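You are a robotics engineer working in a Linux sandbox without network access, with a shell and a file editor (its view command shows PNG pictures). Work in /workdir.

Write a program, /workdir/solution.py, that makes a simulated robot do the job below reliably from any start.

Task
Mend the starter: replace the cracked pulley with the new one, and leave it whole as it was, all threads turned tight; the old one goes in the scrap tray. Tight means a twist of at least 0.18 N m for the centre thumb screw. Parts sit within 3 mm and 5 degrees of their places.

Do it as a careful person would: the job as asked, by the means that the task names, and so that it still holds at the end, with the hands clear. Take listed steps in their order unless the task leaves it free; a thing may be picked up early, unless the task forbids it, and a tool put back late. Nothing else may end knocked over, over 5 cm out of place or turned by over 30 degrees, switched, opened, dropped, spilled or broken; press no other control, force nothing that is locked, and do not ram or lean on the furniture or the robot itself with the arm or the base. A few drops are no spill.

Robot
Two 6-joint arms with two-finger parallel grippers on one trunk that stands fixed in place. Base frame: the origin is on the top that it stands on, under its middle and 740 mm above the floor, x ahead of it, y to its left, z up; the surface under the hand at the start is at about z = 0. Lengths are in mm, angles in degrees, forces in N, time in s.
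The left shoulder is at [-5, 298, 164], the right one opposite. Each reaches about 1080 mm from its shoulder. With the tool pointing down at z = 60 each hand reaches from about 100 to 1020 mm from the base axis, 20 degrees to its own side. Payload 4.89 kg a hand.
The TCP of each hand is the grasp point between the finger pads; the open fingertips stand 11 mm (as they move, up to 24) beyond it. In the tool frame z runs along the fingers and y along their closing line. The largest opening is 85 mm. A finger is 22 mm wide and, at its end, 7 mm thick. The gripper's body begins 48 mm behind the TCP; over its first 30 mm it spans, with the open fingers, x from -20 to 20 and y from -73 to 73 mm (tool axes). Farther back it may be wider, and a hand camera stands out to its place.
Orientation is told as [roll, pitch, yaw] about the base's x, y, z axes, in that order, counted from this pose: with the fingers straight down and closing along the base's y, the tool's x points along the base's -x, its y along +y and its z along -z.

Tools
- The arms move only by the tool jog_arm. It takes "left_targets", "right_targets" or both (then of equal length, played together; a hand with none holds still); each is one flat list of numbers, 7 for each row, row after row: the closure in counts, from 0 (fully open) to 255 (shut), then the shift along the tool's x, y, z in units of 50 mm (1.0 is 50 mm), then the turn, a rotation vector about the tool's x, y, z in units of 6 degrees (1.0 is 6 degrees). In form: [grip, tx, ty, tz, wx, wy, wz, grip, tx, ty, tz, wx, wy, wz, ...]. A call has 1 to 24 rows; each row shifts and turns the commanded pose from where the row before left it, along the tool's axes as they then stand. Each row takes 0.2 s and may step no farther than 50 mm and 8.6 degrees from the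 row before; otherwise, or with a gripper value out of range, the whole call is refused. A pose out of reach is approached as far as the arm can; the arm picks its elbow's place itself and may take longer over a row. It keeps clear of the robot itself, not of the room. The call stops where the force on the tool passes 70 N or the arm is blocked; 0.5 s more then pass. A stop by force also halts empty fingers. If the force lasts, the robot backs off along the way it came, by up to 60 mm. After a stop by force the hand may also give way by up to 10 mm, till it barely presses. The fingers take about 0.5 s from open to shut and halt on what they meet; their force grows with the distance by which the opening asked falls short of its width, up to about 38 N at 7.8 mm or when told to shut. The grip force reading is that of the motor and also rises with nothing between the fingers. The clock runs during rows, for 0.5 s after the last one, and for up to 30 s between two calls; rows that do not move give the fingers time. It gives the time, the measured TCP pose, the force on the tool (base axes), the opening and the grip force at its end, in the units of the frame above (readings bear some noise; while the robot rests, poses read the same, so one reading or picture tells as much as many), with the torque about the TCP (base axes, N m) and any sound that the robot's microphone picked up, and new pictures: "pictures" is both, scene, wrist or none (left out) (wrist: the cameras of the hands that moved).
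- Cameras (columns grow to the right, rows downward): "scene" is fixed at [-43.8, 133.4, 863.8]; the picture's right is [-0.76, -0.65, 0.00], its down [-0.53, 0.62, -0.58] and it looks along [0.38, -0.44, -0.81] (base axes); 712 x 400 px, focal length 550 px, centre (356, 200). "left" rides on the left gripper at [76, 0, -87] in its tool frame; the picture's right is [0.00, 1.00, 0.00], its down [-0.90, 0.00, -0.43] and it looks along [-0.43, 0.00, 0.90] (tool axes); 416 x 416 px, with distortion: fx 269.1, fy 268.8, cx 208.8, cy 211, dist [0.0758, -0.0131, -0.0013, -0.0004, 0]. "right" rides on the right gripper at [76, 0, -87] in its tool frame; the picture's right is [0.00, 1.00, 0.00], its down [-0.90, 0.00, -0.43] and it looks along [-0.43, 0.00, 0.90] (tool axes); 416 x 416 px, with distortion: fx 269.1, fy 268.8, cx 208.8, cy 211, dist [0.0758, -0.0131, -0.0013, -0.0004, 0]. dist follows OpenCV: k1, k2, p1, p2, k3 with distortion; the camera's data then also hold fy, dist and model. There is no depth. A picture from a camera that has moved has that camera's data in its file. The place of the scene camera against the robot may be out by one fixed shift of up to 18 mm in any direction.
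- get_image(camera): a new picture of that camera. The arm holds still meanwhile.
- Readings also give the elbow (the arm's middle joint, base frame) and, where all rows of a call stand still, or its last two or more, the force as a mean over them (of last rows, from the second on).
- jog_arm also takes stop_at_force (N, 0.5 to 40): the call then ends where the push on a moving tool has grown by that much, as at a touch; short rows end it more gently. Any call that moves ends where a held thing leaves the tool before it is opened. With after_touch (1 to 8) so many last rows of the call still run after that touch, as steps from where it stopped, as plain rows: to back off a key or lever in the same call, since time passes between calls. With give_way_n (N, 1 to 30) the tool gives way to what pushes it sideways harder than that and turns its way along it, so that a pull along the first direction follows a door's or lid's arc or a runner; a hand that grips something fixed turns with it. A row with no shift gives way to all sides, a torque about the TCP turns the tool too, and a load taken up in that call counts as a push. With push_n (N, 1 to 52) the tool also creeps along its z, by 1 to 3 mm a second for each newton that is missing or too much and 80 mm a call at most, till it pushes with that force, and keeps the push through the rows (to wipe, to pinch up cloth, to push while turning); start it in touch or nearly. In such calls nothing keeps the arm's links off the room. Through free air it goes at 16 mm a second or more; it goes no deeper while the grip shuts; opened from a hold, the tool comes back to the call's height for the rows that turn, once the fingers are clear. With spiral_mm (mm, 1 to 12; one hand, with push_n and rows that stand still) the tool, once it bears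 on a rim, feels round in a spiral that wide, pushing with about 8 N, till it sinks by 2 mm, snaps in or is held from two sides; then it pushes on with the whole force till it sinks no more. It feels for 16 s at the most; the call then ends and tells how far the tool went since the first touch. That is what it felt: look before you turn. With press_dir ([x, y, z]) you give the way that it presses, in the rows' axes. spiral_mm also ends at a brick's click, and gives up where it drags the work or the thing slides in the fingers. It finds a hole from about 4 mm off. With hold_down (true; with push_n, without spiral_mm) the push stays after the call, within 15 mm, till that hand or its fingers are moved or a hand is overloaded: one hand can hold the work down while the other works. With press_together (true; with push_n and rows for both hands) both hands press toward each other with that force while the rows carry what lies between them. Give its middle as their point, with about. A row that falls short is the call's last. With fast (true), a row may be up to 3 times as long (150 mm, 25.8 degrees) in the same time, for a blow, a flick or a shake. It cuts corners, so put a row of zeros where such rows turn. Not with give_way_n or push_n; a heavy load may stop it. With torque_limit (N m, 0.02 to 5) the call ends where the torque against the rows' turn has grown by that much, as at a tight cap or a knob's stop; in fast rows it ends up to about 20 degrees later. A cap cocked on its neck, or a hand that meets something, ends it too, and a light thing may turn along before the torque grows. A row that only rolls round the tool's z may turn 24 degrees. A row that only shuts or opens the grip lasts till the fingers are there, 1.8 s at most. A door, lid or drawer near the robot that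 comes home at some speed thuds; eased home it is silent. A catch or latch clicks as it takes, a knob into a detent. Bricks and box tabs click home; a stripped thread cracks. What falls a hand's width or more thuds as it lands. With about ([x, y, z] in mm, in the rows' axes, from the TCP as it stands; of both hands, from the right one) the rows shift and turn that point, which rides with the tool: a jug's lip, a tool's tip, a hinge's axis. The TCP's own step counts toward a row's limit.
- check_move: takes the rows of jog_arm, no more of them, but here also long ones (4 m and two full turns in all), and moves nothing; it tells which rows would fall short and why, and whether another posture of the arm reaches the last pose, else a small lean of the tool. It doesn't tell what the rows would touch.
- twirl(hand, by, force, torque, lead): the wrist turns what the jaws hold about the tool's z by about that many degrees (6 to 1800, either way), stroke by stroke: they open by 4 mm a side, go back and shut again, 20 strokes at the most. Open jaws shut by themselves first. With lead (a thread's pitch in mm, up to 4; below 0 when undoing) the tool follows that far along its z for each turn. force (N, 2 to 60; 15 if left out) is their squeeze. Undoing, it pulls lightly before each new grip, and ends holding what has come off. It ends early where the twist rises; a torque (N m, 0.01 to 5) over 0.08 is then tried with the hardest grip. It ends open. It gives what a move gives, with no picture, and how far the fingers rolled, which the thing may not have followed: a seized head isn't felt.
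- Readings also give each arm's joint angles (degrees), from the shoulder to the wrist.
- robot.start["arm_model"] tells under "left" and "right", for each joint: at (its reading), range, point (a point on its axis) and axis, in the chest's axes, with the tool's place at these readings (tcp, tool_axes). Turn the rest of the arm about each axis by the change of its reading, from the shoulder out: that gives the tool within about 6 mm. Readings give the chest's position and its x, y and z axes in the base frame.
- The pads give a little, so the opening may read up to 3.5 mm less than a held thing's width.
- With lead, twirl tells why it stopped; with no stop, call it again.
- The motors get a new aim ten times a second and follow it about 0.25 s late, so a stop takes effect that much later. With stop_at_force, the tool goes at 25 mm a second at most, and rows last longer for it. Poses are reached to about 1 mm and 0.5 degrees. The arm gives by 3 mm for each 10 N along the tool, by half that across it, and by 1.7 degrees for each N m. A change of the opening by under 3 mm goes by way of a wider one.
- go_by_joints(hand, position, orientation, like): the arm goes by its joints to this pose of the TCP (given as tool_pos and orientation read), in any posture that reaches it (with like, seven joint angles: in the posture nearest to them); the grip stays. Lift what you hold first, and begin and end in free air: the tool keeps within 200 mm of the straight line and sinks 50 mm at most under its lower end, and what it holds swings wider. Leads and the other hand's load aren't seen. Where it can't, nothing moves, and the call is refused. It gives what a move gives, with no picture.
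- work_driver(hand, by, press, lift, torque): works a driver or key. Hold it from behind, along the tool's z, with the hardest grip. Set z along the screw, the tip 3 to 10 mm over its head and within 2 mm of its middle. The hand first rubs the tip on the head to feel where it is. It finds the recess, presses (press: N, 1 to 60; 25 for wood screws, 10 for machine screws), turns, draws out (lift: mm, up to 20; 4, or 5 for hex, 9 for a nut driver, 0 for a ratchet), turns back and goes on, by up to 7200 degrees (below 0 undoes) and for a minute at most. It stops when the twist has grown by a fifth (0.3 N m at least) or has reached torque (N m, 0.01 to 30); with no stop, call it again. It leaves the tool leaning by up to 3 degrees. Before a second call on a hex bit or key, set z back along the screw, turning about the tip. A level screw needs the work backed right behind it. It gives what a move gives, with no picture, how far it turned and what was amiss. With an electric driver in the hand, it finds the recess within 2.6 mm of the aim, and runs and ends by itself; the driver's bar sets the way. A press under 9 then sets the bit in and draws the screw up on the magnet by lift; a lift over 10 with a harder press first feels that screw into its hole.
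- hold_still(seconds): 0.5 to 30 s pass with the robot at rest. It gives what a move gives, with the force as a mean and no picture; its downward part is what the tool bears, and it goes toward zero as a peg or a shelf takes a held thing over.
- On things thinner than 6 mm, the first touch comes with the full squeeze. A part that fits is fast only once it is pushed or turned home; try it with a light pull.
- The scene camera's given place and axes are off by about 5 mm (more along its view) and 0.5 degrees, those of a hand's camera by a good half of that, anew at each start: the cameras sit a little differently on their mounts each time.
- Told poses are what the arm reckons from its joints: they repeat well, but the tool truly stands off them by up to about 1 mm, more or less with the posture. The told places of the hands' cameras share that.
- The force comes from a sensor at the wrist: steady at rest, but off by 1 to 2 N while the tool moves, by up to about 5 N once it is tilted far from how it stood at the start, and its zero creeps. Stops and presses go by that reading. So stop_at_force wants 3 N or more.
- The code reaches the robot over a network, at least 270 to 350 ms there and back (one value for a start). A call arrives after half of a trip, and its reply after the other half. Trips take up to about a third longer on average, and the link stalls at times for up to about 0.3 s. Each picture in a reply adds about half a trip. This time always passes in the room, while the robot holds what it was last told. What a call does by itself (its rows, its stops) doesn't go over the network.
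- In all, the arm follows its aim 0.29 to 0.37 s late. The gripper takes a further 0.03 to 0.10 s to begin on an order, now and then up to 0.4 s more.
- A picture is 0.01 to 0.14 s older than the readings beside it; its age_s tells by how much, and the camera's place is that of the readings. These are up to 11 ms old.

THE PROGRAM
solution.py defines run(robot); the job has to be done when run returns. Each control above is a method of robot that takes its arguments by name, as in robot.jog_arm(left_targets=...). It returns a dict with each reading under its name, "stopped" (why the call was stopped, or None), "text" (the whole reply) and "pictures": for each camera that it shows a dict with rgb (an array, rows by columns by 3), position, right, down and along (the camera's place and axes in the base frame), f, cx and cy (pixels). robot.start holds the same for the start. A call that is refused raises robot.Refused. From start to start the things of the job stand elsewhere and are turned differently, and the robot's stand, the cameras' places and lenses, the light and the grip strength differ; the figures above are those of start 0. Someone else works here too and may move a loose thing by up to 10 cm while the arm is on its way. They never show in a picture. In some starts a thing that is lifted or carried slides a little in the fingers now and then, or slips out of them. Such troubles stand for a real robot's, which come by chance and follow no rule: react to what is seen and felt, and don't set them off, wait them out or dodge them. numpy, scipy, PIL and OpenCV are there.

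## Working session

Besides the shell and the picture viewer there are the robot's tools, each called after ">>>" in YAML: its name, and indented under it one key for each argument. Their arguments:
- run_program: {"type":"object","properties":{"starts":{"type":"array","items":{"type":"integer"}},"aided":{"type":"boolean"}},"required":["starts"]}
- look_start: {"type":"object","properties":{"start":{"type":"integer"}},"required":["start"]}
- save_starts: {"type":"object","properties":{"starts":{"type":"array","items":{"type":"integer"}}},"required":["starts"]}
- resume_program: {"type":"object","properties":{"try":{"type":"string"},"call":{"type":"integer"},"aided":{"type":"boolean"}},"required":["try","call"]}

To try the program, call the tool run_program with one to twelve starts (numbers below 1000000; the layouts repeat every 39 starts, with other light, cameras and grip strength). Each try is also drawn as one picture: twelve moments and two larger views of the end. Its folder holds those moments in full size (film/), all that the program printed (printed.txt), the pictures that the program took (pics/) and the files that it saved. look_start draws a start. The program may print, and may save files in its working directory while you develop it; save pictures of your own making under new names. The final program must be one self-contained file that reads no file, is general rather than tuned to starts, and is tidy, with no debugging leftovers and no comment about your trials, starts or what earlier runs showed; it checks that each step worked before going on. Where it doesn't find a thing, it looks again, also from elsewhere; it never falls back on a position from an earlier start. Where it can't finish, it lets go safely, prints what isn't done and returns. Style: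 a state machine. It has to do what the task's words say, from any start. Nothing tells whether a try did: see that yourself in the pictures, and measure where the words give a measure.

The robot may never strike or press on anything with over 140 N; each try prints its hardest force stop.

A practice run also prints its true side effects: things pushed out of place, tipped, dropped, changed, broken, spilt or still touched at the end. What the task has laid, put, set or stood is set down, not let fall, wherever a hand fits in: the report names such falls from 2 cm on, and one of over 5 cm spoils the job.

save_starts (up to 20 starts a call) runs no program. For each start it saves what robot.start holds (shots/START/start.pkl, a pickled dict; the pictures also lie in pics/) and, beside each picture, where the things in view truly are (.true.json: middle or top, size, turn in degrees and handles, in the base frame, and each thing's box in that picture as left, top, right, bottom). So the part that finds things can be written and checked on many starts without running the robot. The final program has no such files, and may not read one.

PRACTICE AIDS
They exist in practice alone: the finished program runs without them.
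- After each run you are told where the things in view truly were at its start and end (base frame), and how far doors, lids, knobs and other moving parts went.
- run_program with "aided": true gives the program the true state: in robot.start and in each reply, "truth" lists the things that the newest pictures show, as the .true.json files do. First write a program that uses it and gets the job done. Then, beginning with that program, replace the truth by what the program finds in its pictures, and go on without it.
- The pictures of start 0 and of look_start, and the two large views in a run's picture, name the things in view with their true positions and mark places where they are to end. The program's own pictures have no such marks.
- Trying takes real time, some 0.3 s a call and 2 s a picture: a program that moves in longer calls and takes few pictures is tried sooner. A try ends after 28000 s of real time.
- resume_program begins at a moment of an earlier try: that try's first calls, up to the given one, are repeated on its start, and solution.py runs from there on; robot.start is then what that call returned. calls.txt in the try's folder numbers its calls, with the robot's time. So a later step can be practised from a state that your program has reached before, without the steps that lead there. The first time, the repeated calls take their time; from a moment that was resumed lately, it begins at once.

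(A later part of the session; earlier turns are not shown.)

View /workdir/v/a.png

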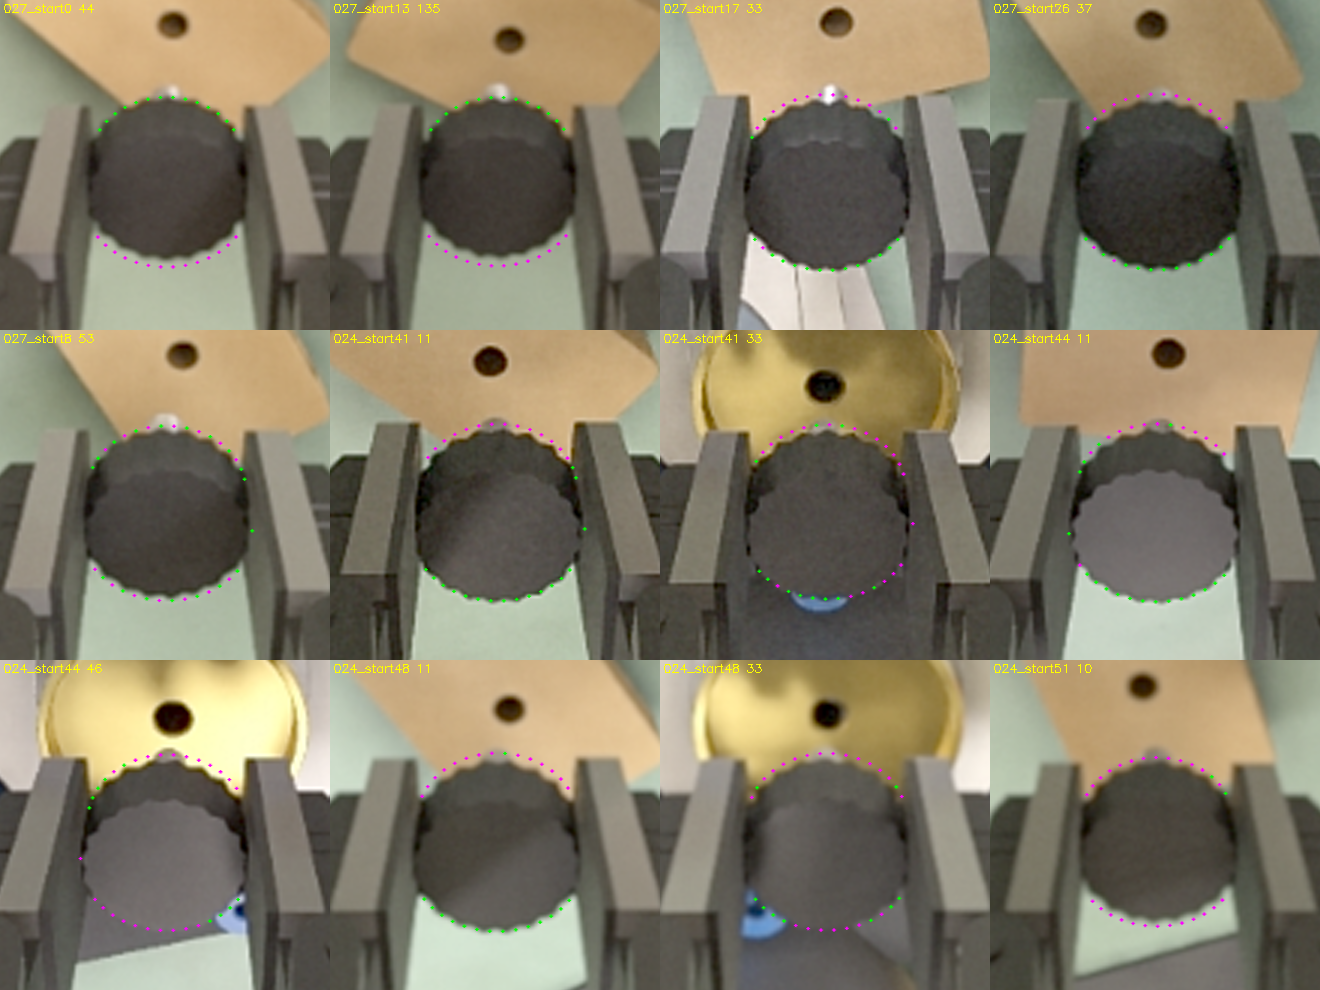

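```bash
cd /workdir && ls && cat build.sh && wc -l src/*.py && cat src/a_head.py src/b_models.py
```

```text
build.sh
cal1.py
cal12.pkl
cases.py
col.py
dry.py
e1.py
e10.py
e11.py
e12.py
e13.py
e14.py
e15.py
e2.py
e3.py
e4.py
e5.py
e6.py
e7.py
e8.py
e9.py
ed.py
fix11.npy
hl.py
lf.py
lib.py
mk.sh
mosaic.py
mount11.npy
o1.py
o2.py
pics
pm.py
pw.py
runs
s.py
sc1.py
sc2.py
sc3.py
sc4.py
screwcases.pkl
shots
solution.py
src
src_019
src_022
src_024
src_026
start0
summ.py
sw.py
t1.py
t2.py
t3.py
t4.py
t5.py
t6.py
t7.py
tt.py
u.py
v
vis.py
x1.py
x2.py
x3.py
#!/bin/bash
cd /workdir
cat src/[a-h]_*.py > solution.py
if [ "$1" != final ]; then cat src/z_dev.py >> solution.py; for f in "$@"; do cat src/$f.py >> solution.py; done; fi
wc -l solution.py
    95 src/a_head.py
   161 src/b_models.py
   354 src/c_vision.py
   189 src/d_arm.py
   125 src/e_room.py
   414 src/f_skills.py
   128 src/f_tumble.py
   302 src/g_job.py
    33 src/x_exp.py
    26 src/y_drop.py
     1 src/y_pawl.py
     1 src/y_screw.py
   100 src/z_dev.py
  1929 total
"""Mend the recoil starter: swap the cracked pulley for the new one and close it up again.

The left arm does the work on the starter, the right arm takes the old pulley to the scrap tray.
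Everything is found by fitting the parts' outlines to the pictures of the hand cameras.
Lengths are in mm, angles in degrees, forces in N.
"""
import math
import re
from collections import Counter
from contextlib import suppress
from dataclasses import dataclass, replace
from itertools import islice, product

import cv2
import numpy as np
from scipy.ndimage import gaussian_filter1d, maximum_filter1d
from scipy.spatial import ConvexHull
from scipy.spatial.transform import Rotation


class Trouble(Exception):
    """A step has not worked and cannot be put right where it happened."""


class OutOfReach(Trouble):
    """This arm cannot get at a thing."""


# ---------------------------------------------------------------- geometry

def pose(position=(0, 0, 0), yaw=0.0):
    """The 4 x 4 pose of something upright."""
    out = np.eye(4)
    out[:3, :3] = Rotation.from_euler('z', yaw, degrees=True).as_matrix()
    out[:3, 3] = position
    return out


def nudged(frame, change):
    """A pose shifted along, and turned about, its own axes."""
    step = np.eye(4)
    step[:3, :3] = Rotation.from_rotvec(np.radians(change[3:6])).as_matrix()
    step[:3, 3] = change[:3]
    return frame @ step


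def change_between(frame, other):
    """The nudge that takes one pose to another."""
    step = np.linalg.inv(frame) @ other
    return np.array([*step[:3, 3], *np.degrees(Rotation.from_matrix(step[:3, :3]).as_rotvec())])


def carried_by(frame, points):
    return np.asarray(points, float) @ frame[:3, :3].T + frame[:3, 3]


def yaw_of(frame):
    return math.degrees(math.atan2(frame[1, 0] - frame[0, 1], frame[0, 0] + frame[1, 1]))


def tilt_of(frame):
    return math.degrees(math.acos(np.clip(frame[2, 2], -1, 1)))


def wrapped(angle, period=360.0):
    return (angle + period / 2) % period - period / 2


def heading(angle):
    return np.array([math.cos(math.radians(angle)), math.sin(math.radians(angle)), 0.0])


def direction_of(vector):
    return math.degrees(math.atan2(vector[1], vector[0]))


def gap(a, b):
    """The level distance between two points."""
    return math.hypot(a[0] - b[0], a[1] - b[1])


def middle_of(points):
    return (points.min(axis=0) + points.max(axis=0)) / 2


def taut_line(x, y):
    """The indices of the points on which a string rests that is stretched over them all."""
    corners = []
    for i in range(len(x)):
        while len(corners) > 1 and y[corners[-1]] <= np.interp(x[corners[-1]], x[[corners[-2], i]], y[[corners[-2], i]]) + 0.3:
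            corners.pop()
        corners.append(i)
    return corners


# ---------------------------------------------------------------- the parts

# Colours are measured against the bench's own colour.  An edge is known by the mix of
# red, green and blue in which the material stands out from what lies beside it.
BLUE, RED, BROWN, BRASS = (-1, 0, 1), (1, -1, 0), (1, 0, -1), (1, 0, -0.6)
WHITE, LIGHT = (0.6, 0, 0.4), (0.4, 0.4, 0.2)
GLOSSY = (0.45, 0.45, 0.1)      # may be lighter or darker than its background

# When an edge shows: seen from the part's upper or lower side, or where its wall faces the camera or faces away.
FROM_ABOVE, FROM_BELOW, FACING, AVERTED = range(4)


def edge_rows(points, normals, colour, shows):
    """One row for each sample of an edge: point, normal out of the material, colour, showing, gloss."""
    return np.hstack([points, normals, np.tile([*colour, shows, colour is GLOSSY], (len(points), 1))])


def arc(radius, z, colour, shows=FROM_ABOVE, centre=(0, 0), span=(0, 360), hole=False):
    length = math.radians(span[1] - span[0]) * radius
    count = max(4, round(4.5 * math.sqrt(length * (span[1] - span[0]) / 360)))
    normals = np.array([heading(span[0] + (i + 0.5) / count * (span[1] - span[0])) for i in range(count)])
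    return edge_rows(normals * radius + [centre[0], centre[1], z], -normals if hole else normals, colour, shows)


def sides(corners, z, colour, shows=FROM_ABOVE, spacing=1.5):
    """Straight edges from corner to corner, the material being on their left."""
    rows = []
    for a, b in zip(np.array(corners[:-1], float), np.array(corners[1:], float)):
        length = np.linalg.norm(b - a)
        along = (b - a) / length
        steps = np.linspace(0.6 * spacing, length - 0.6 * spacing, max(2, round(length / spacing)))
        points = np.column_stack([a + steps[:, None] * along, np.full(len(steps), z)])
        rows.append(edge_rows(points, np.tile([along[1], -along[0], 0], (len(steps), 1)), colour, shows))
    return np.vstack(rows)


def box(x, y):
    return [(x, y), (-x, y), (-x, -y), (x, -y), (x, y)]


class Solid:
    """A convex piece of a part, between two heights.  One with a colour class helps to find the part after a fall."""

    def __init__(self, outline, bottom, top, hue=None):
        self.corners = np.array([(x, y, z) for z in (bottom, top) for x, y in outline], float)
        self.planes = np.unique(ConvexHull(self.corners).equations.round(6), axis=0)
        self.hue = hue

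    def distance(self, points):
        """About how far each point lies outside; below 0 inside."""
        return (points @ self.planes[:, :3].T + self.planes[:, 3]).max(axis=1)


def circle(radius, centre=(0, 0)):
    return [radius * heading(angle)[:2] + centre[:2] for angle in range(0, 360, 15)]


@dataclass
class Grip:
    point: tuple        # midway between the places that the pads touch, in the part's frame
    depth: float        # how far the fingertips go below that point
    turns: tuple        # the hand's possible yaws against the part
    width: float
    opening: float      # before and after
    squeeze: float      # the opening asked while holding


@dataclass(eq=False)
class Part:
    """A thing of the job.  Its frame is at its foot, on its axis (a pawl's: on its hole)."""
    name: str
    edges: np.ndarray
    hue: str            # its colour class
    patch: tuple        # height, radius on which the hue is found, radius on which it is not
    period: float       # the turn after which it looks the same; 0 if round
    solids: tuple
    grip: Grip = None
    rests: tuple = ()   # of a small part, the ways in which it lies still: turns about x, then z

    def __post_init__(self):
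        self.corners = np.vstack([solid.corners for solid in self.solids])
        self.radius = np.linalg.norm(self.corners[:, :2], axis=1).max()
        self.middle = middle_of(self.solids[0].corners)


LUG_ANGLES = (-90, 30, 150)
PAWL_SLANT = -16      # of its length against its x axis
PAWL_OUTLINE = [(0, -6.15), (8.05, -5.63), (17.15, -8.92), (20, -5.9), (13.05, 2.57), (1.18, 5.85)]


def housing_edges():
    """The rim and the three lugs; the shaft's wings lie along x."""
    rows = []
    for angle in LUG_ANGLES:
        lug = 68.05 * heading(angle)
        rows += [arc(58.1, 22, BLUE, AVERTED, span=(angle + 12, angle + 108)),
                 arc(8.1, 22, BLUE, AVERTED, lug, (angle - 110, angle + 110)),
                 arc(2.55, 22, BLUE, FROM_ABOVE, lug, hole=True)]
    return np.vstack(rows)


def pulley_edges(colour):
    """The flange, and the bore with its slot along x."""
    rows = [arc(48, 13.1, colour, AVERTED, span=(a, a + 90)) for a in (0, 90, 180, 270)]
    for s in (1, -1):
        slot = s * np.array([(7.4, 3.05), (12.55, 3.05), (12.55, -3.05), (7.4, -3.05)])
        rows += [sides(slot, 22, LIGHT, spacing=1.0), arc(7.5, 22, LIGHT, span=(s * 90 - 55, s * 90 + 55), hole=True)]
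    return np.vstack(rows)


def pawl_edges(z, outline_shows, hole_shows):
    return np.vstack([sides(PAWL_OUTLINE, z, RED, outline_shows), arc(6, z, RED, outline_shows, span=(80, 270)),
                      arc(2.8, 5 + 1.06 * (z - 5), RED, hole_shows, hole=True)])


def plate_edges():
    return np.vstack([*(arc(25.1, z, BRASS, shows, span=(a, a + 180)) for z, shows in ((14, AVERTED), (5.3, FACING)) for a in (0, 180)),
                      arc(3.7, 7, LIGHT, hole=True)])


def screw_edges():
    return np.vstack([arc(12.5, z, GLOSSY, shows, span=(a, a + 90))
                      for z, shows in ((31, AVERTED), (21, FACING)) for a in (0, 90, 180, 270)])


def stand_edges():
    return np.vstack([sides(box(30, 22), 20, BROWN, AVERTED, 3), arc(3.5, 20, LIGHT, hole=True)])


def pulley(name, colour, hue):
    solids = (Solid(circle(48), 0, 13, hue), Solid(circle(28.5), 13, 22), *(Solid(circle(2.8, (0, y)), 22, 32) for y in (19, -19)))
    return Part(name, pulley_edges(colour), hue, (13, 40, 62), 180, solids, Grip((0, 0, 19), 4, ANY_WAY, 57, 72, 49))


ANY_WAY = tuple(range(-180, 180, 15))

HOUSING = Part('housing', housing_edges(), 'blue', (22, 56, 85), 120,
               (Solid(circle(58), 0, 22), Solid(circle(7), 22, 42), *(Solid(circle(8, 68 * heading(a)), 0, 22) for a in LUG_ANGLES)))
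NEW_PULLEY = pulley('new pulley', WHITE, 'white')
OLD_PULLEY = pulley('cracked pulley', BROWN, 'brown')
PAWL = Part('pawl', pawl_edges(10, AVERTED, FROM_ABOVE), 'red', (8, 3, 19), 360, (Solid(PAWL_OUTLINE + circle(6)[7:18], 0, 10, 'red'),),
            Grip((7, -2, 6.2), 4, (PAWL_SLANT - 90, PAWL_SLANT + 90), 26.5, 38, 21.5),
            ((0, 14), (180, 14), (90, 9.4), (-90, 15.4), (0, 194), (180, 194), (-90, 189.4), (90, 195.4)))
LOOSE_PAWL = replace(PAWL, edges=np.vstack([PAWL.edges, pawl_edges(0, FACING, FROM_BELOW)]))
PLATE = Part('friction plate', plate_edges(), 'brass', (12, 19, 36), 0, (Solid(circle(25), 5.3, 14, 'brass'), Solid(circle(7), 0, 5.3)),
             Grip((0, 0, 9.7), 4.5, ANY_WAY, 50, 64, 43))
SCREW = Part('thumb screw', screw_edges(), 'black', (27, 7, 24), 0,
             (Solid(circle(12.8), 21, 31, 'black'), Solid(circle(6), 12, 21, 'steel'), Solid(circle(3), 0, 12, 'steel')),
             Grip((0, 0, 27), 10.8, ANY_WAY, 26, 36, 19), ((0, 0), (65, 0), (90, 0), (180, 0)))
STAND = Part('screw stand', stand_edges(), 'brown', (20, 15, 50), 180, (Solid(box(30, 22), 0, 20),))
TRAY = Part('scrap tray', np.vstack([sides(box(75, 75), 28, RED, AVERTED, 8), sides(box(75, 75), 0, RED, FACING, 8)]), 'red', (16, 62, 120), 90,
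            tuple(Solid(np.add(box(x, y), (s * (75 - x), s * (75 - y))), 0, 28) for x, y in ((75, 1.5), (1.5, 75)) for s in (1, -1)))

MAT_TOP = 3.0
PULLEY_SEAT, PLATE_SEAT = 9.0, 37.0     # heights over the housing's foot
SCREW_HOME, THREAD_START = 32.0, 38.0
THREAD_PITCH = 1.0
FULL_TRAVEL = 360 * (THREAD_START - SCREW_HOME) / THREAD_PITCH
PINS = (pose((0, 19, 22), 0), pose((0, -19, 22), 180))      # where the pawls sit on a pulley
```

```bash
cd /workdir && cat src/c_vision.py src/d_arm.py
```

```text
# ---------------------------------------------------------------- seeing

def fingertip_depth(width):
    """How far the fingertips stand beyond the TCP at an opening."""
    return float(np.interp(width, [0, 18, 26, 41, 55, 68, 85], [24.6, 24.8, 24.3, 22.9, 20.4, 17.2, 11.3]))


def bench_colour(rgb):
    """The middle colour of a picture's green pixels."""
    rgb = rgb.reshape(-1, 3).astype(float)
    green = rgb[(rgb[:, 1] > 1.015 * np.maximum(rgb[:, 0], rgb[:, 2])) & (rgb[:, 1] > 60)]
    green = green if len(green) > 2000 else rgb
    return np.median(green / (green[:, 1:2] + 1), axis=0) * np.median(green[:, 1])


def camera_frame(picture):
    frame = pose(picture['position'])
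    u, _, vt = np.linalg.svd(np.array([picture['right'], picture['down'], picture['along']]).T)
    frame[:3, :3] = u @ vt
    return frame


class View:
    """A picture of a hand camera, with the hand as it stood.

    `mount` is the correction of the camera's told place, `held` the part in the fingers and its pose.
    """

    def __init__(self, picture, bench, mount, hand, width, held=None):
        self.lens = (picture['f'], picture.get('fy', picture['f']), picture['cx'], picture['cy'])
        self.dist = picture.get('dist', np.zeros(5))
        self.image = ((picture['rgb'] + 3.0) / bench).astype(np.float32)
        self.told = camera_frame(picture)
        self.camera = nudged(self.told, mount)
        self.hand, self.width, self.held = hand, width, held
        self.behind_load = self.silhouette([] if held is None else [held])

    def project(self, points, camera=None):
        camera = self.camera if camera is None else camera
        local = (points - camera[:3, 3]) @ camera[:3, :3]
        depth = np.maximum(local[..., 2], 1.0)
        x, y = np.clip(local[..., 0] / depth, -1.5, 1.5), np.clip(local[..., 1] / depth, -1.5, 1.5)
        k1, k2, p1, p2, k3 = self.dist
        r2 = x * x + y * y
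        gain = 1 + r2 * (k1 + r2 * (k2 + r2 * k3))
        fx, fy, cx, cy = self.lens
        return np.stack([fx * (x * gain + 2 * p1 * x * y + p2 * (r2 + 2 * x * x)) + cx,
                         fy * (y * gain + p1 * (r2 + 2 * y * y) + 2 * p2 * x * y) + cy], axis=-1)

    def sample(self, pixels, image=None):
        """The picture's values at an array (rows x columns x 2) of pixel positions."""
        return cv2.remap(self.image if image is None else image, pixels.astype(np.float32), None,
                         cv2.INTER_LINEAR, borderMode=cv2.BORDER_REPLICATE)

    def sees(self, points, past_load=True):
        """Which points lie in the picture, hidden neither by the gripper nor by what it holds."""
        pixels = self.project(points)
        rows, columns = self.image.shape[:2]
        clear = ((pixels > 2) & (pixels < [columns - 3, rows - 3])).all(axis=-1)
        to_hand = np.linalg.inv(self.hand)
        eye, local = carried_by(to_hand, self.camera[:3, 3]), carried_by(to_hand, points)
        tip = -fingertip_depth(self.width) - 1.5
        for x in (-20, -12, 0, 12):
            share = (x - eye[0]) / np.maximum(local[..., 0] - eye[0], 1e-6)
            y, z = np.abs(eye[1] + share * (local[..., 1] - eye[1])), eye[2] + share * (local[..., 2] - eye[2])
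            finger = (z > (tip if x > -20 else tip + 36)) & (y > self.width / 2 - 2.5) & (y < self.width / 2 + 11 + 0.8 * (z - tip - 8).clip(0))
            clear &= ~((share < 1) & (finger | (z > 36)))
        if past_load:
            column, row = np.moveaxis(pixels.clip(0, [columns - 1, rows - 1]).astype(int), -1, 0)
            clear &= self.behind_load[row, column] == 0
        return clear

    def silhouette(self, placed):
        """A mask of the pixels that some parts, each at its pose, take up, with a margin."""
        mask = np.zeros(self.image.shape[:2], np.uint8)
        for part, frame in placed:
            for solid in part.solids:
                cv2.fillConvexPoly(mask, cv2.convexHull(self.project(carried_by(frame, solid.corners)).astype(np.int32)), 1)
        return cv2.dilate(mask, cv2.getStructuringElement(cv2.MORPH_ELLIPSE, (7, 7)))

    def hue(self, name):
        """A picture of how surely each pixel is of a colour class, from 0 to 1."""
        red, green, blue = np.moveaxis(np.log(cv2.GaussianBlur(self.image, (0, 0), 0.8)), -1, 0)
        u, v = red - green, blue - green
        warm, rosy, light = u - v, u + 0.5 * v, np.maximum(red, blue)
        margins = {
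            'bench': lambda: [0.5 + (0.1 - np.hypot(u, v)) / 0.06, (green + 1.0) / 0.3],
            'blue': lambda: [(-warm - 0.2) / 0.3],
            'red': lambda: [(u + 0.3 * v - 0.6) / 0.3],
            'brown': lambda: [(warm - 0.25) / 0.2, (0.85 - u) / 0.2, (rosy - 0.12) / 0.08],
            'brass': lambda: [np.maximum((warm - 0.2) / 0.2, (green - 0.3) / 0.1), (0.2 - rosy) / 0.08],
            'white': lambda: [(u + v - 0.06) / 0.1, (0.35 - np.abs(warm)) / 0.1, (green + 0.45) / 0.3],
            'steel': lambda: [(rosy - 0.04) / 0.08, (0.4 - np.abs(warm)) / 0.15, (light + 0.9) / 0.4],
            'black': lambda: [(rosy - 0.06) / 0.08, (0.45 - np.abs(warm)) / 0.15, (-0.45 - light) / 0.25],
            'dark': lambda: [(-0.45 - light) / 0.25],
        }
        return np.min(margins[name](), axis=0).clip(0, 1)

    def patches(self, name, others):
        """A colour class without thin fringes, its bleeding into the dark, wide areas, and what known parts account for."""
        hue = cv2.morphologyEx(self.hue(name), cv2.MORPH_OPEN, np.ones((5, 5)) if name == 'steel' else np.ones((3, 3)))
        if name == 'red':
            hue *= self.image[..., 0]
            hue /= cv2.dilate(hue, np.ones((7, 7))).clip(0.3)
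        if name in ('red', 'black', 'steel'):
            _, areas, stats, _ = cv2.connectedComponentsWithStats((hue > 0.3).astype(np.uint8))
            wide = (areas > 0) & (stats[areas, cv2.CC_STAT_AREA] > (42 * self.lens[0] / (self.camera[2, 3] - 25)) ** 2)
            hue *= 1 - cv2.dilate(wide.astype(np.uint8), np.ones((5, 5)))
        return hue * (1 - self.silhouette([(part, frame) for part, frame in others if part.hue == name]))

    def plan(self, name, grid, z):
        """A colour class laid out on a level grid of points, and where that grid is seen."""
        points = np.dstack([grid, np.full(grid.shape[:2], float(z))])
        seen = self.sees(points)
        return self.sample(self.project(points), self.hue(name)) * seen, seen

    def shows_colour(self, part, frame):
        """Whether a round part's colour is there in the picture, all round its axis."""
        height, radius, _ = part.patch
        ring = carried_by(frame, [radius * heading(angle) + [0, 0, height] for angle in range(0, 360, 15)])
        seen = self.sees(ring)
        return seen.sum() > 6 and self.sample(self.project(ring)[None], self.hue(part.hue))[0, seen].mean() > 0.6

    def showing(self, part, frame):
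        """The rows of a part's edges that should show, were it at that pose."""
        points = carried_by(frame, part.edges[:, :3])
        toward = (self.camera[:3, 3] - points) @ frame[:3, :3]
        above, facing = toward[:, 2] > 0, (toward * part.edges[:, 3:6]).sum(axis=1) > 0
        shown = np.choose(part.edges[:, 9].astype(int), [above, ~above, facing == above, facing != above])
        in_hand = self.held is not None and self.held[0] is part and gap(self.held[1][:3, 3], frame[:3, 3]) < 25 \
            and abs(self.held[1][2, 3] - frame[2, 3]) < 15
        return part.edges[shown & self.sees(points, not in_hand)]

    def edges_near(self, rows, frame, reach):
        """For each edge sample: the nearby pixel where the picture has such an edge, its normal, its strength."""
        points, normals = carried_by(frame, rows[:, :3]), rows[:, 3:6] @ frame[:3, :3].T
        pixels = self.project(points)
        along = self.project(points + 0.1 * np.cross(frame[:3, 2], normals)) - pixels
        across = along[:, ::-1] * [1, -1] / np.linalg.norm(along, axis=1, keepdims=True)
        across *= np.sign(((self.project(points + 0.1 * normals) - pixels) * across).sum(axis=1, keepdims=True))
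        offsets = np.arange(-reach - 2, reach + 2.01, 0.25)
        profile = (self.sample(pixels[:, None] + offsets[:, None] * across[:, None]) * rows[:, None, 6:9]).sum(axis=2)
        slope = -4 * gaussian_filter1d(profile, 2.5, axis=1, order=1)
        slope = np.where(rows[:, 10:], np.abs(slope), slope)
        before, at, after = slope[:, 7:-9], slope[:, 8:-8], slope[:, 9:-7]
        peaks = at * (at >= before) * (at > after)
        best = (np.arange(len(rows)), (peaks * np.exp(-0.7 * (offsets[8:-8] / reach) ** 2)).argmax(axis=1))
        curve = np.minimum(before[best] - 2 * at[best] + after[best], -1e-9)
        found = offsets[8:-8][best[1]] + 0.25 * np.clip(0.5 * (before[best] - after[best]) / curve, -1, 1)
        return pixels + found[:, None] * across, across, peaks[best]


@dataclass
class Fit:
    frame: np.ndarray
    quality: float      # the share of the showing edge samples that are met in the pictures
    cover: float = 1.0  # the share of all edge samples that show, in the best picture
    mount: np.ndarray = None


ON_A_SURFACE = (30, 30, 0.2, 0, 0, 30)
AT_ANY_HEIGHT = (30, 30, 5, 0, 0, 30)
EDGE_STRENGTH = 0.035


def refine(views, part, frame, freedom=ON_A_SURFACE, axes=None, mount_freedom=(0,) * 6, reaches=(4, 3, 2, 2), seeds=None):
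    """Least-squares fit of a part's edges to pictures.

    `freedom` is how far each of the six coordinates may be off, in the frame `axes`; `mount_freedom` is the same for
    the camera.
    """
    spread = np.array([*freedom, *mount_freedom], float)
    if axes is None:
        axes = frame
        spread[5] *= part.period > 0
    rest = np.linalg.inv(axes) @ frame
    free = np.flatnonzero(spread)
    state = np.zeros(12)
    cameras = [view.camera for view in views]

    def misses(values):
        at = nudged(axes, values[:6]) @ rest
        return np.concatenate([((view.project(carried_by(at, rows[:, :3]), nudged(camera, values[6:])) - pixels) * across).sum(axis=1)
                               for view, camera, rows, pixels, across, _ in matches])

    for reach in reaches:
        matches = []
        for view, camera, frame in zip(views, cameras, seeds or [nudged(axes, state[:6]) @ rest] * len(views)):
            view.camera = nudged(camera, state[6:])
            rows = view.showing(part, frame)
            if len(rows):
                matches.append((view, camera, rows, *view.edges_near(rows, frame, reach)))
            view.camera = camera
        seeds = None
        if not matches:
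            return Fit(frame, 0.0, 0.0, state[6:])
        strength = np.concatenate([match[5] for match in matches])
        for _ in range(3):
            miss = misses(state)
            slopes = np.column_stack([(misses(state + 0.01 * np.eye(12)[i]) - miss) / 0.01 for i in free])
            weight = (strength / EDGE_STRENGTH - 0.5).clip(0, 1) / (1 + (miss / max(0.2 * reach, 1.5 * np.median(np.abs(miss)))) ** 2) / 0.5 ** 2
            normal = slopes.T @ (weight[:, None] * slopes) + np.diag(spread[free] ** -2)
            state[free] -= np.linalg.solve(normal, slopes.T @ (weight * miss) + state[free] / spread[free] ** 2)
    met = (np.abs(misses(state)) < 0.9) & (strength > EDGE_STRENGTH)
    cover = max(len(match[2]) for match in matches) / len(part.edges)
    return Fit(nudged(axes, state[:6]) @ rest, float(met.mean()), cover, state[6:])


def search(view, part, frame, shift, turn, step, turn_step):
    """The pose near `frame` at which the part's edges have the most contrast, by trying all on a grid."""
    image = cv2.GaussianBlur(view.image, (0, 0), max(0.5, 0.4 * step * view.lens[0] / np.linalg.norm(view.camera[:3, 3] - frame[:3, 3])))
    offsets = np.arange(-round(shift / step), round(shift / step) + 1) * step
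    shifts = np.array([(x, y, 0) for x in offsets for y in offsets])
    turns = np.arange(-round(turn / turn_step), round(turn / turn_step) + 1) * turn_step if part.period else [0]
    best, best_score = frame, -np.inf
    for angle in turns:
        turned = nudged(frame, [0, 0, 0, 0, 0, angle])
        rows = view.showing(part, turned)
        if len(rows) == 0:
            continue
        inside, outside = (view.sample(view.project(carried_by(turned, rows[:, :3] + side * rows[:, 3:6]) + shifts[:, None]), image)
                           for side in (-max(step, 1.0), max(step, 1.0)))
        contrast = ((inside - outside) * rows[:, 6:9]).sum(axis=2)
        score = np.where(rows[:, 10], np.abs(contrast), contrast).clip(-0.1, 0.3).sum(axis=1) / (len(rows) + 5)
        if score.max() > best_score:
            best, best_score = pose(shifts[score.argmax()]) @ turned, score.max()
    return best


def level_grid(centre, half, step):
    offsets = np.arange(-half, half + step / 2, step)
    return np.dstack(np.meshgrid(centre[0] + offsets, centre[1] + offsets, indexing='ij'))


def candidates(view, part, centre, half, z):
    """Places within `half` of a centre where a patch of the part's colour and size lies, the likeliest first."""
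    height, inner, outer = part.patch
    step = min(3.0, inner / 2)
    grid = level_grid(centre, half + outer, step)
    hue, seen = view.plan(part.hue, grid, z + height)
    distance = np.linalg.norm(level_grid((0, 0), step * math.ceil(outer / step + 1), step), axis=2)

    def ring_mean(radius, least):
        ring = (np.abs(distance - radius) < step).astype(np.float32)
        total, count = (cv2.filter2D(a.astype(np.float32), -1, ring, borderType=cv2.BORDER_CONSTANT) for a in (hue, seen))
        return total / np.maximum(count, least * ring.sum())

    score = cv2.GaussianBlur(ring_mean(inner, 0.7) - ring_mean(outer, 0.3), (0, 0), 0.3 * (outer - inner) / step / 2)
    peaks = np.argwhere((score == cv2.dilate(score, np.ones((9, 9)))) & (score > 0.2))
    return [grid[i, j] for i, j in sorted(peaks, key=lambda ij: -score[ij[0], ij[1]])[:4]]


def match(view, part, frame, shift, turn, freedom=ON_A_SURFACE):
    """Fit a part that lies within a shift and a turn of a pose."""
    if shift > 3:
        frame = search(view, part, frame, shift, turn, 2.0, min(12.0, 180 / part.radius))
        turn = turn if part.period == 180 else min(turn, 12)
    return refine([view], part, search(view, part, frame, 2.4, turn, 0.8, min(6.0, 120 / part.radius)), freedom)


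def discover(view, part, centre, half, z, freedom=ON_A_SURFACE):
    """All fits of a part that stands at height z within `half` of a centre, the best first."""
    fits = [match(view, part, pose([x, y, z]), 10, part.period / 2, freedom) for x, y in candidates(view, part, centre, half, z)]
    return sorted(fits, key=lambda fit: -fit.quality * min(1.0, fit.cover / 0.5))


def outline_contrast(view, hue, corners, offset):
    """For each of many poses of a convex solid: how much more of a hue lies just inside its outline than just outside."""
    pixels = view.project(corners)
    ends = np.take_along_axis(pixels, (pixels @ np.transpose(circle(1))).argmax(axis=1)[..., None], axis=1)
    along = np.roll(ends, -1, axis=1) - ends
    length = np.linalg.norm(along, axis=2)
    out = along[..., ::-1] * [offset, -offset] / (length[..., None] + 1e-6)
    contrast = sum(view.sample(ends + share * along - out, hue) - view.sample(ends + share * along + out, hue) for share in (0.25, 0.75))
    return (contrast * length).sum(axis=1) / (2 * length.sum(axis=1))


def support(others, points, margin):
    """How high some parts, each at its pose, reach near each of some points."""
    return np.max([(np.linalg.norm(points[..., :2] - frame[:2, 3], axis=-1) < part.radius + margin) * (frame[2, 3] + part.corners[:, 2].max())
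                   for part, frame in others], axis=0)


def blobs(views, part, grid, allowed, others):
    """Points over the allowed cells of a grid where the pictures agree on a patch of the part's colour and size."""
    size = np.ptp(part.solids[0].corners[:, 1]) / 2
    points = np.vstack([np.dstack([grid, np.full(grid.shape[:2], z)]) for z in range(5, 70, 6)])
    votes, voters = np.zeros(points.shape[:2]), 1.5
    for view in views:
        hue = sum(view.patches(name, others) for name in {solid.hue for solid in part.solids if solid.hue})
        pixels = size * view.lens[0] / (1.1 * view.camera[2, 3] - 15)
        spots = cv2.GaussianBlur(hue, (0, 0), 0.4 * pixels) - cv2.GaussianBlur(hue, (0, 0), 1.5 * pixels)
        seen = view.sees(points)
        votes, voters = votes + np.sqrt(view.sample(view.project(points), spots).clip(0)) * seen, voters + seen
    votes *= np.tile(allowed, (len(points) // len(grid), 1)) * (points[..., 2] < support(others, points, size) + 32) / voters
    found = []
    while len(found) < 10 and votes.max() > 0.12:
        found.append(points[np.unravel_index(votes.argmax(), votes.shape)])
        votes[np.linalg.norm(points[..., :2] - found[-1][:2], axis=2) < size + 20] = 0
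    return found


def tumbled(views, part, near, others):
    """The fit of a part that may lie any way up near a point: many guesses climb toward the best match of its outlines.

    `others` are the known parts with their poses.
    """
    solids = [solid for solid in part.solids if solid.hue]
    size = np.ptp(solids[0].corners[:, 1]) / 2
    hues = [{solid.hue: view.patches(solid.hue, others) for solid in solids} for view in views]
    random = np.random.default_rng(0)
    places = near + random.normal(0, 7, (1, 2500, 3))
    turns = Rotation.random(2500, random_state=0).as_matrix()[None]
    for spread, keep in zip(np.geomspace(1, 0.05, 40), np.geomspace(200, 10, 40).astype(int)):
        sunk = (turns[..., 2, :] @ (part.corners - part.middle).T).min(axis=2) + places[..., 2] + 1.5
        scores = 0.01 * turns[..., 2, 2] + sunk.clip(None, 0) / 20
        for solid in solids:
            corners = ((solid.corners - part.middle) @ np.swapaxes(turns, 2, 3) + places[:, :, None]).reshape(scores.size, -1, 3)
            for view, hue in zip(views, hues):
                offset = max(1.0, 0.45 * size * spread) * view.lens[0] / np.linalg.norm(view.camera[:3, 3] - near)
                blurred = cv2.GaussianBlur(hue[solid.hue], (0, 0), 0.5 * offset)
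                scores += outline_contrast(view, blurred, corners, offset).reshape(scores.shape) / len(views)
        best = np.argsort(-scores.max(axis=0))[:keep]
        best = (scores.argmax(axis=0)[best], best)
        steps = random.normal(size=(12, keep, 6)) * random.uniform(0, spread, (12, keep, 2)).repeat(3, axis=2) * ([0.5 * size] * 3 + [0.6] * 3)
        steps[0] = 0
        places = places[best] + steps[..., :3]
        turns = Rotation.from_rotvec(steps[..., 3:].reshape(-1, 3)).as_matrix().reshape(12, keep, 3, 3) @ turns[best]
    frame = pose(places[0, 0])
    frame[:3, :3] = turns[0, 0]
    change = wrapped(-tilt_of(frame), 180)
    hinge = np.cross(frame[2, :3], (0, 0, 1))
    if abs(change) < 9:
        frame = nudged(frame, [0, 0, 0, *(change * hinge / (np.linalg.norm(hinge) + 1e-9))])
    return Fit(nudged(frame, [*-part.middle, 0, 0, 0]), scores.max())


def hinge_of(part, frame):
    """The direction of the level line about which a fallen part has rolled over."""
    return direction_of(frame[:3, :3] @ heading(PAWL_SLANT)) if part is PAWL else direction_of(frame[:3, 2]) + 90


def at_rest(views, part, frame, near, others):
    """A small part's outlines tell only roughly how it lies, so its edges are tried in each way that it can rest."""
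    fits = [Fit(frame, 0.0)]
    for (roll, turn), middle, sunk in product(part.rests, (carried_by(frame, part.middle), near), (0, 4, 8)):
        axes = pose(middle - [0, 0, sunk], hinge_of(part, frame))
        guess = nudged(nudged(axes, [0, 0, 0, roll, 0, 0]) @ pose(yaw=turn), [*-part.middle, 0, 0, 0])
        fit = refine(views, LOOSE_PAWL if part is PAWL else part, guess, (3, 3, 3, 0, 0, 15), axes, reaches=(5, 4, 3, 2, 2))
        if -3 < carried_by(fit.frame, part.corners)[:, 2].min() < support(others, middle, part.radius) + 6:
            fits.append(fit)
    return max(fits, key=lambda fit: fit.quality - (0.15 * (fit.frame[:3, 2] @ frame[:3, 2] < 0) if part is SCREW else 0))


# ---------------------------------------------------------------- the arms

# The hand's frame is at the TCP, with z up while the fingers point down and the camera toward -x.
# A stance is that frame as [x, y, z, lean about x, lean about y, yaw], the yaw counted through whole turns.
TOOL_AXES = np.diag([-1.0, 1.0, -1.0])
FULL_OPENING = 85.2
WRIST_RANGE = 166.0
WRIST_OFFSET = 134.0    # of the wrist from the upright plane in which the arm bends
WRIST_HEIGHT = 242.0    # of the wrist over the TCP
WRIST_LINK = 100.0      # from the forearm to the wrist
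GIVE = 0.3              # mm for each newton along the tool
HAND_OUTLINE = ((40, 0, 60), (0, 63, 40), (0, -63, 40), (-88, 0, 87))


def stance(position, yaw):
    return np.array([*position, 0, 0, yaw], float)


def frame_of(st):
    return nudged(pose(st[:3], st[5]), [0, 0, 0, st[3], st[4], 0])


def stance_of(frame, near_yaw):
    yaw = near_yaw + wrapped(yaw_of(frame) - near_yaw)
    lean = np.degrees(Rotation.from_matrix(pose(yaw=yaw)[:3, :3].T @ frame[:3, :3]).as_rotvec())
    return np.array([*frame[:3, 3], lean[0], lean[1], yaw])


def raised(st, height):
    return st + [0, 0, height, 0, 0, 0]


def turned(st, angle):
    return st + [0, 0, 0, 0, 0, angle]


class Arm:
    """One arm with its gripper and camera.  Rows are relative, so it keeps track of the commanded stance, `aim`."""

    def __init__(self, robot, side):
        self.robot, self.side = robot, side
        model = robot.start['arm_model'][side]
        self.base = np.array(model['point'][0]) + robot.start['chest position']
        self.wrist_sense = math.copysign(1, model['axis'][-1][2])
        self.read(robot.start)
        self.aim, self.landings, self.waiting = self.at.copy(), 1, []
        self.opening, self.load, self.grip = FULL_OPENING, None, None
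        self.bench, self.mount, self.calibrated = None, np.zeros(6), False
        self.camera_to_hand, self.looks = np.linalg.inv(camera_frame(robot.start['pictures'][side])) @ self.frame, 0

    def read(self, reply):
        self.frame = pose(reply[f'{self.side}_tool_pos'])
        self.frame[:3, :3] = Rotation.from_euler('xyz', reply[f'{self.side}_orientation'], degrees=True).as_matrix()
        wrist = reply[f'{self.side}_joint angles'][-1]
        self.at = stance_of(self.frame, self.wrist_sense * wrist + self.bearing(self.frame[:3, 3]))
        self.force = np.array(reply[f'{self.side}_contact_force'], float)
        self.twist = float(reply[f'{self.side}_moment'][2])
        self.width = float(reply[f'{self.side}_width'])

    def bearing(self, point):
        return direction_of(point[:2] - self.base[:2])

    def swing_at(self, st):
        """The direction of the plane in which the arm bends at a stance, and where its wrist is then."""
        wrist = carried_by(frame_of(st), (0, 0, WRIST_HEIGHT))
        return self.bearing(wrist) + self.wrist_sense * math.degrees(math.asin(min(1.0, WRIST_OFFSET / gap(wrist, self.base)))), wrist

    def wrist_at(self, st):
        """About what the last joint would read at a stance."""
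        return self.wrist_sense * (st[5] - self.swing_at(st)[0])

    def may_stand(self, st, other):
        """A rough and lenient test of a stance against the arm's reach, the bench and the other arm's foot."""
        swing, wrist = self.swing_at(st)
        radius = gap(wrist, self.base)
        link = np.cross(heading(swing + 90), wrist - st[:3])
        return (radius > 230 and math.hypot(math.sqrt(radius ** 2 - WRIST_OFFSET ** 2) - WRIST_LINK, wrist[2] - self.base[2]) < 818
                and abs(swing) < 170 and abs(st[5] - swing) < 175 and wrist[2] - WRIST_LINK * link[2] / np.linalg.norm(link) > 120
                and all(gap(point, other.base) > 92 for point in carried_by(frame_of(st), HAND_OUTLINE)))

    def ways(self, frame):
        """The stances that give a frame, within the wrist's range."""
        nearest = stance_of(frame, self.at[5])
        return [st for st in (turned(nearest, a) for a in (-360, 0, 360)) if abs(self.wrist_at(st)) < WRIST_RANGE]

    def row(self, shift=(0, 0, 0), turn=(0, 0, 0)):
        return [round(255 * (1 - self.opening / FULL_OPENING)), *(TOOL_AXES @ shift / 50), *(TOOL_AXES @ turn / 6)]

    def rows(self, path, step, turn_step):
        """The rows that lead from the aim through a list of stances, leg by leg."""
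        legs = []
        for here, there in zip([self.aim, *path], path):
            count = math.ceil(max(np.linalg.norm((there - here)[:3]) / step, np.linalg.norm((there - here)[3:]) / turn_step))
            frames = [frame_of(here + (there - here) * i / max(count, 1)) for i in range(count + 1)]
            legs.append([self.row(*np.split(change_between(a, b), 2)) for a, b in zip(frames, frames[1:])])
        return legs

    def reaches(self, path):
        """How many stances of a path the arm would get through.  It is checked as finely as the 24 rows of a call allow."""
        for stride, step in product((1, 2, 4, 8), 40 * 1.3 ** np.arange(9)):
            legs = self.rows(path[(len(path) - 1) % stride::stride], step, min(step / 3, 100))
            if sum(map(len, legs)) <= 24:
                break
        flat = [float(value) for leg in legs for row in leg for value in row]
        if not flat:
            return len(path)
        try:
            short = re.search(r'fall short: row (\d+)', self.robot.check_move(**{f'{self.side}_targets': flat})['text'])
        except self.robot.Refused:
            return 0
        missed = np.count_nonzero(np.cumsum([len(leg) for leg in legs]) >= int(short[1])) if short else 0
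        return max(0, len(path) - stride * missed)

    def play(self, rows, end, later=False, **options):
        """Send rows that end at a stance, or keep them for the next call.  Returns whether they ran to their end."""
        self.waiting += rows
        self.aim = end.copy()
        whole, start = True, self.at
        while self.waiting and not later:
            rows, self.waiting = self.waiting[:24], self.waiting[24:]
            try:
                reply = self.robot.jog_arm(**{f'{self.side}_targets': [float(value) for row in rows for value in row]},
                                           pictures='none', **options)
            except self.robot.Refused as refusal:
                self.waiting, self.aim = [], self.at.copy()
                raise Trouble(f'a move was refused: {refusal}') from None
            self.read(reply)
            if reply['stopped'] or 'out of reach' in reply['text']:
                whole, self.waiting, self.aim, self.landings = False, [], self.at.copy(), 1
            if self.load is not None and ('left the tool' in reply['text'] or self.width < self.grip.squeeze + 1):
                self.lose_load(start)
        return whole

    def lose_load(self, start):
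        """The load has left the fingers, some way back on the way from a stance."""
        thing, self.load, self.waiting, self.aim = self.load, None, [], self.at.copy()
        thing.put(pose((start - self.at)[:3] * min(0.5, 100 / (gap(start, self.at) + 1))) @ thing.frame)
        thing.fallen = True
        raise Trouble(f'the {thing.part.name} slipped out of the fingers')

    def move(self, *path, step=48.0, later=False, **options):
        """Go through stances.  Each free landing also tells a little about where the aim truly is."""
        force = self.force
        whole = self.play(sum(self.rows(path, step, 8.4), []) + [self.row()] * (not later), path[-1], later, **options)
        if whole and not later and np.linalg.norm(self.force - force) < 2:
            self.landings += 1
            self.aim += (self.at - self.aim) / min(self.landings, 4)
        return whole

    def follow(self, path):
        """Go along a route without cutting the corners after its first rise and before its last descent."""
        for stretch in (path[:1], path[1:-1]):
            self.move(*stretch, later=True)
            self.waiting.append(self.row())
        return self.move(path[-1])

    def roll(self, angle, row_angle=23.0, before=0, after=0, **options):
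        """Turn about the tool's own axis, with rows at rest before and after."""
        count = math.ceil(abs(angle) / row_angle)
        rows = [self.row()] * before + [self.row(turn=(0, 0, angle / max(count, 1)))] * count + [self.row()] * after
        whole = self.play(rows, stance_of(nudged(frame_of(self.aim), [0, 0, 0, 0, 0, angle]), self.aim[5] + angle), **options)
        if 'push_n' in options:
            self.aim[2] = self.at[2] - GIVE * options['push_n']
        return whole

    def rest(self):
        """Stand still for steady readings."""
        self.play([self.row()] * 3, self.aim)

    def ease(self):
        """Stop pushing, with the next call."""
        self.move(raised(self.aim, max(0.0, self.at[2] - 0.3 - self.aim[2])), later=True)

    def open_to(self, opening, later=False):
        self.opening = opening
        self.play([self.row()], self.aim, later)

    def look(self):
        picture = self.robot.get_image(camera=self.side)['pictures'][self.side]
        told, self.looks = camera_frame(picture), self.looks + 1
        self.camera_to_hand = nudged(self.camera_to_hand, change_between(told @ self.camera_to_hand, self.frame) / self.looks)
        self.frame = told @ self.camera_to_hand
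        self.at = stance_of(self.frame, self.at[5])
        if self.bench is None:
            self.bench = bench_colour(picture['rgb'])
        held = None if self.load is None else (self.load.part, self.load.frame)
        return View(picture, self.bench, self.mount, self.frame, self.width, held)
```

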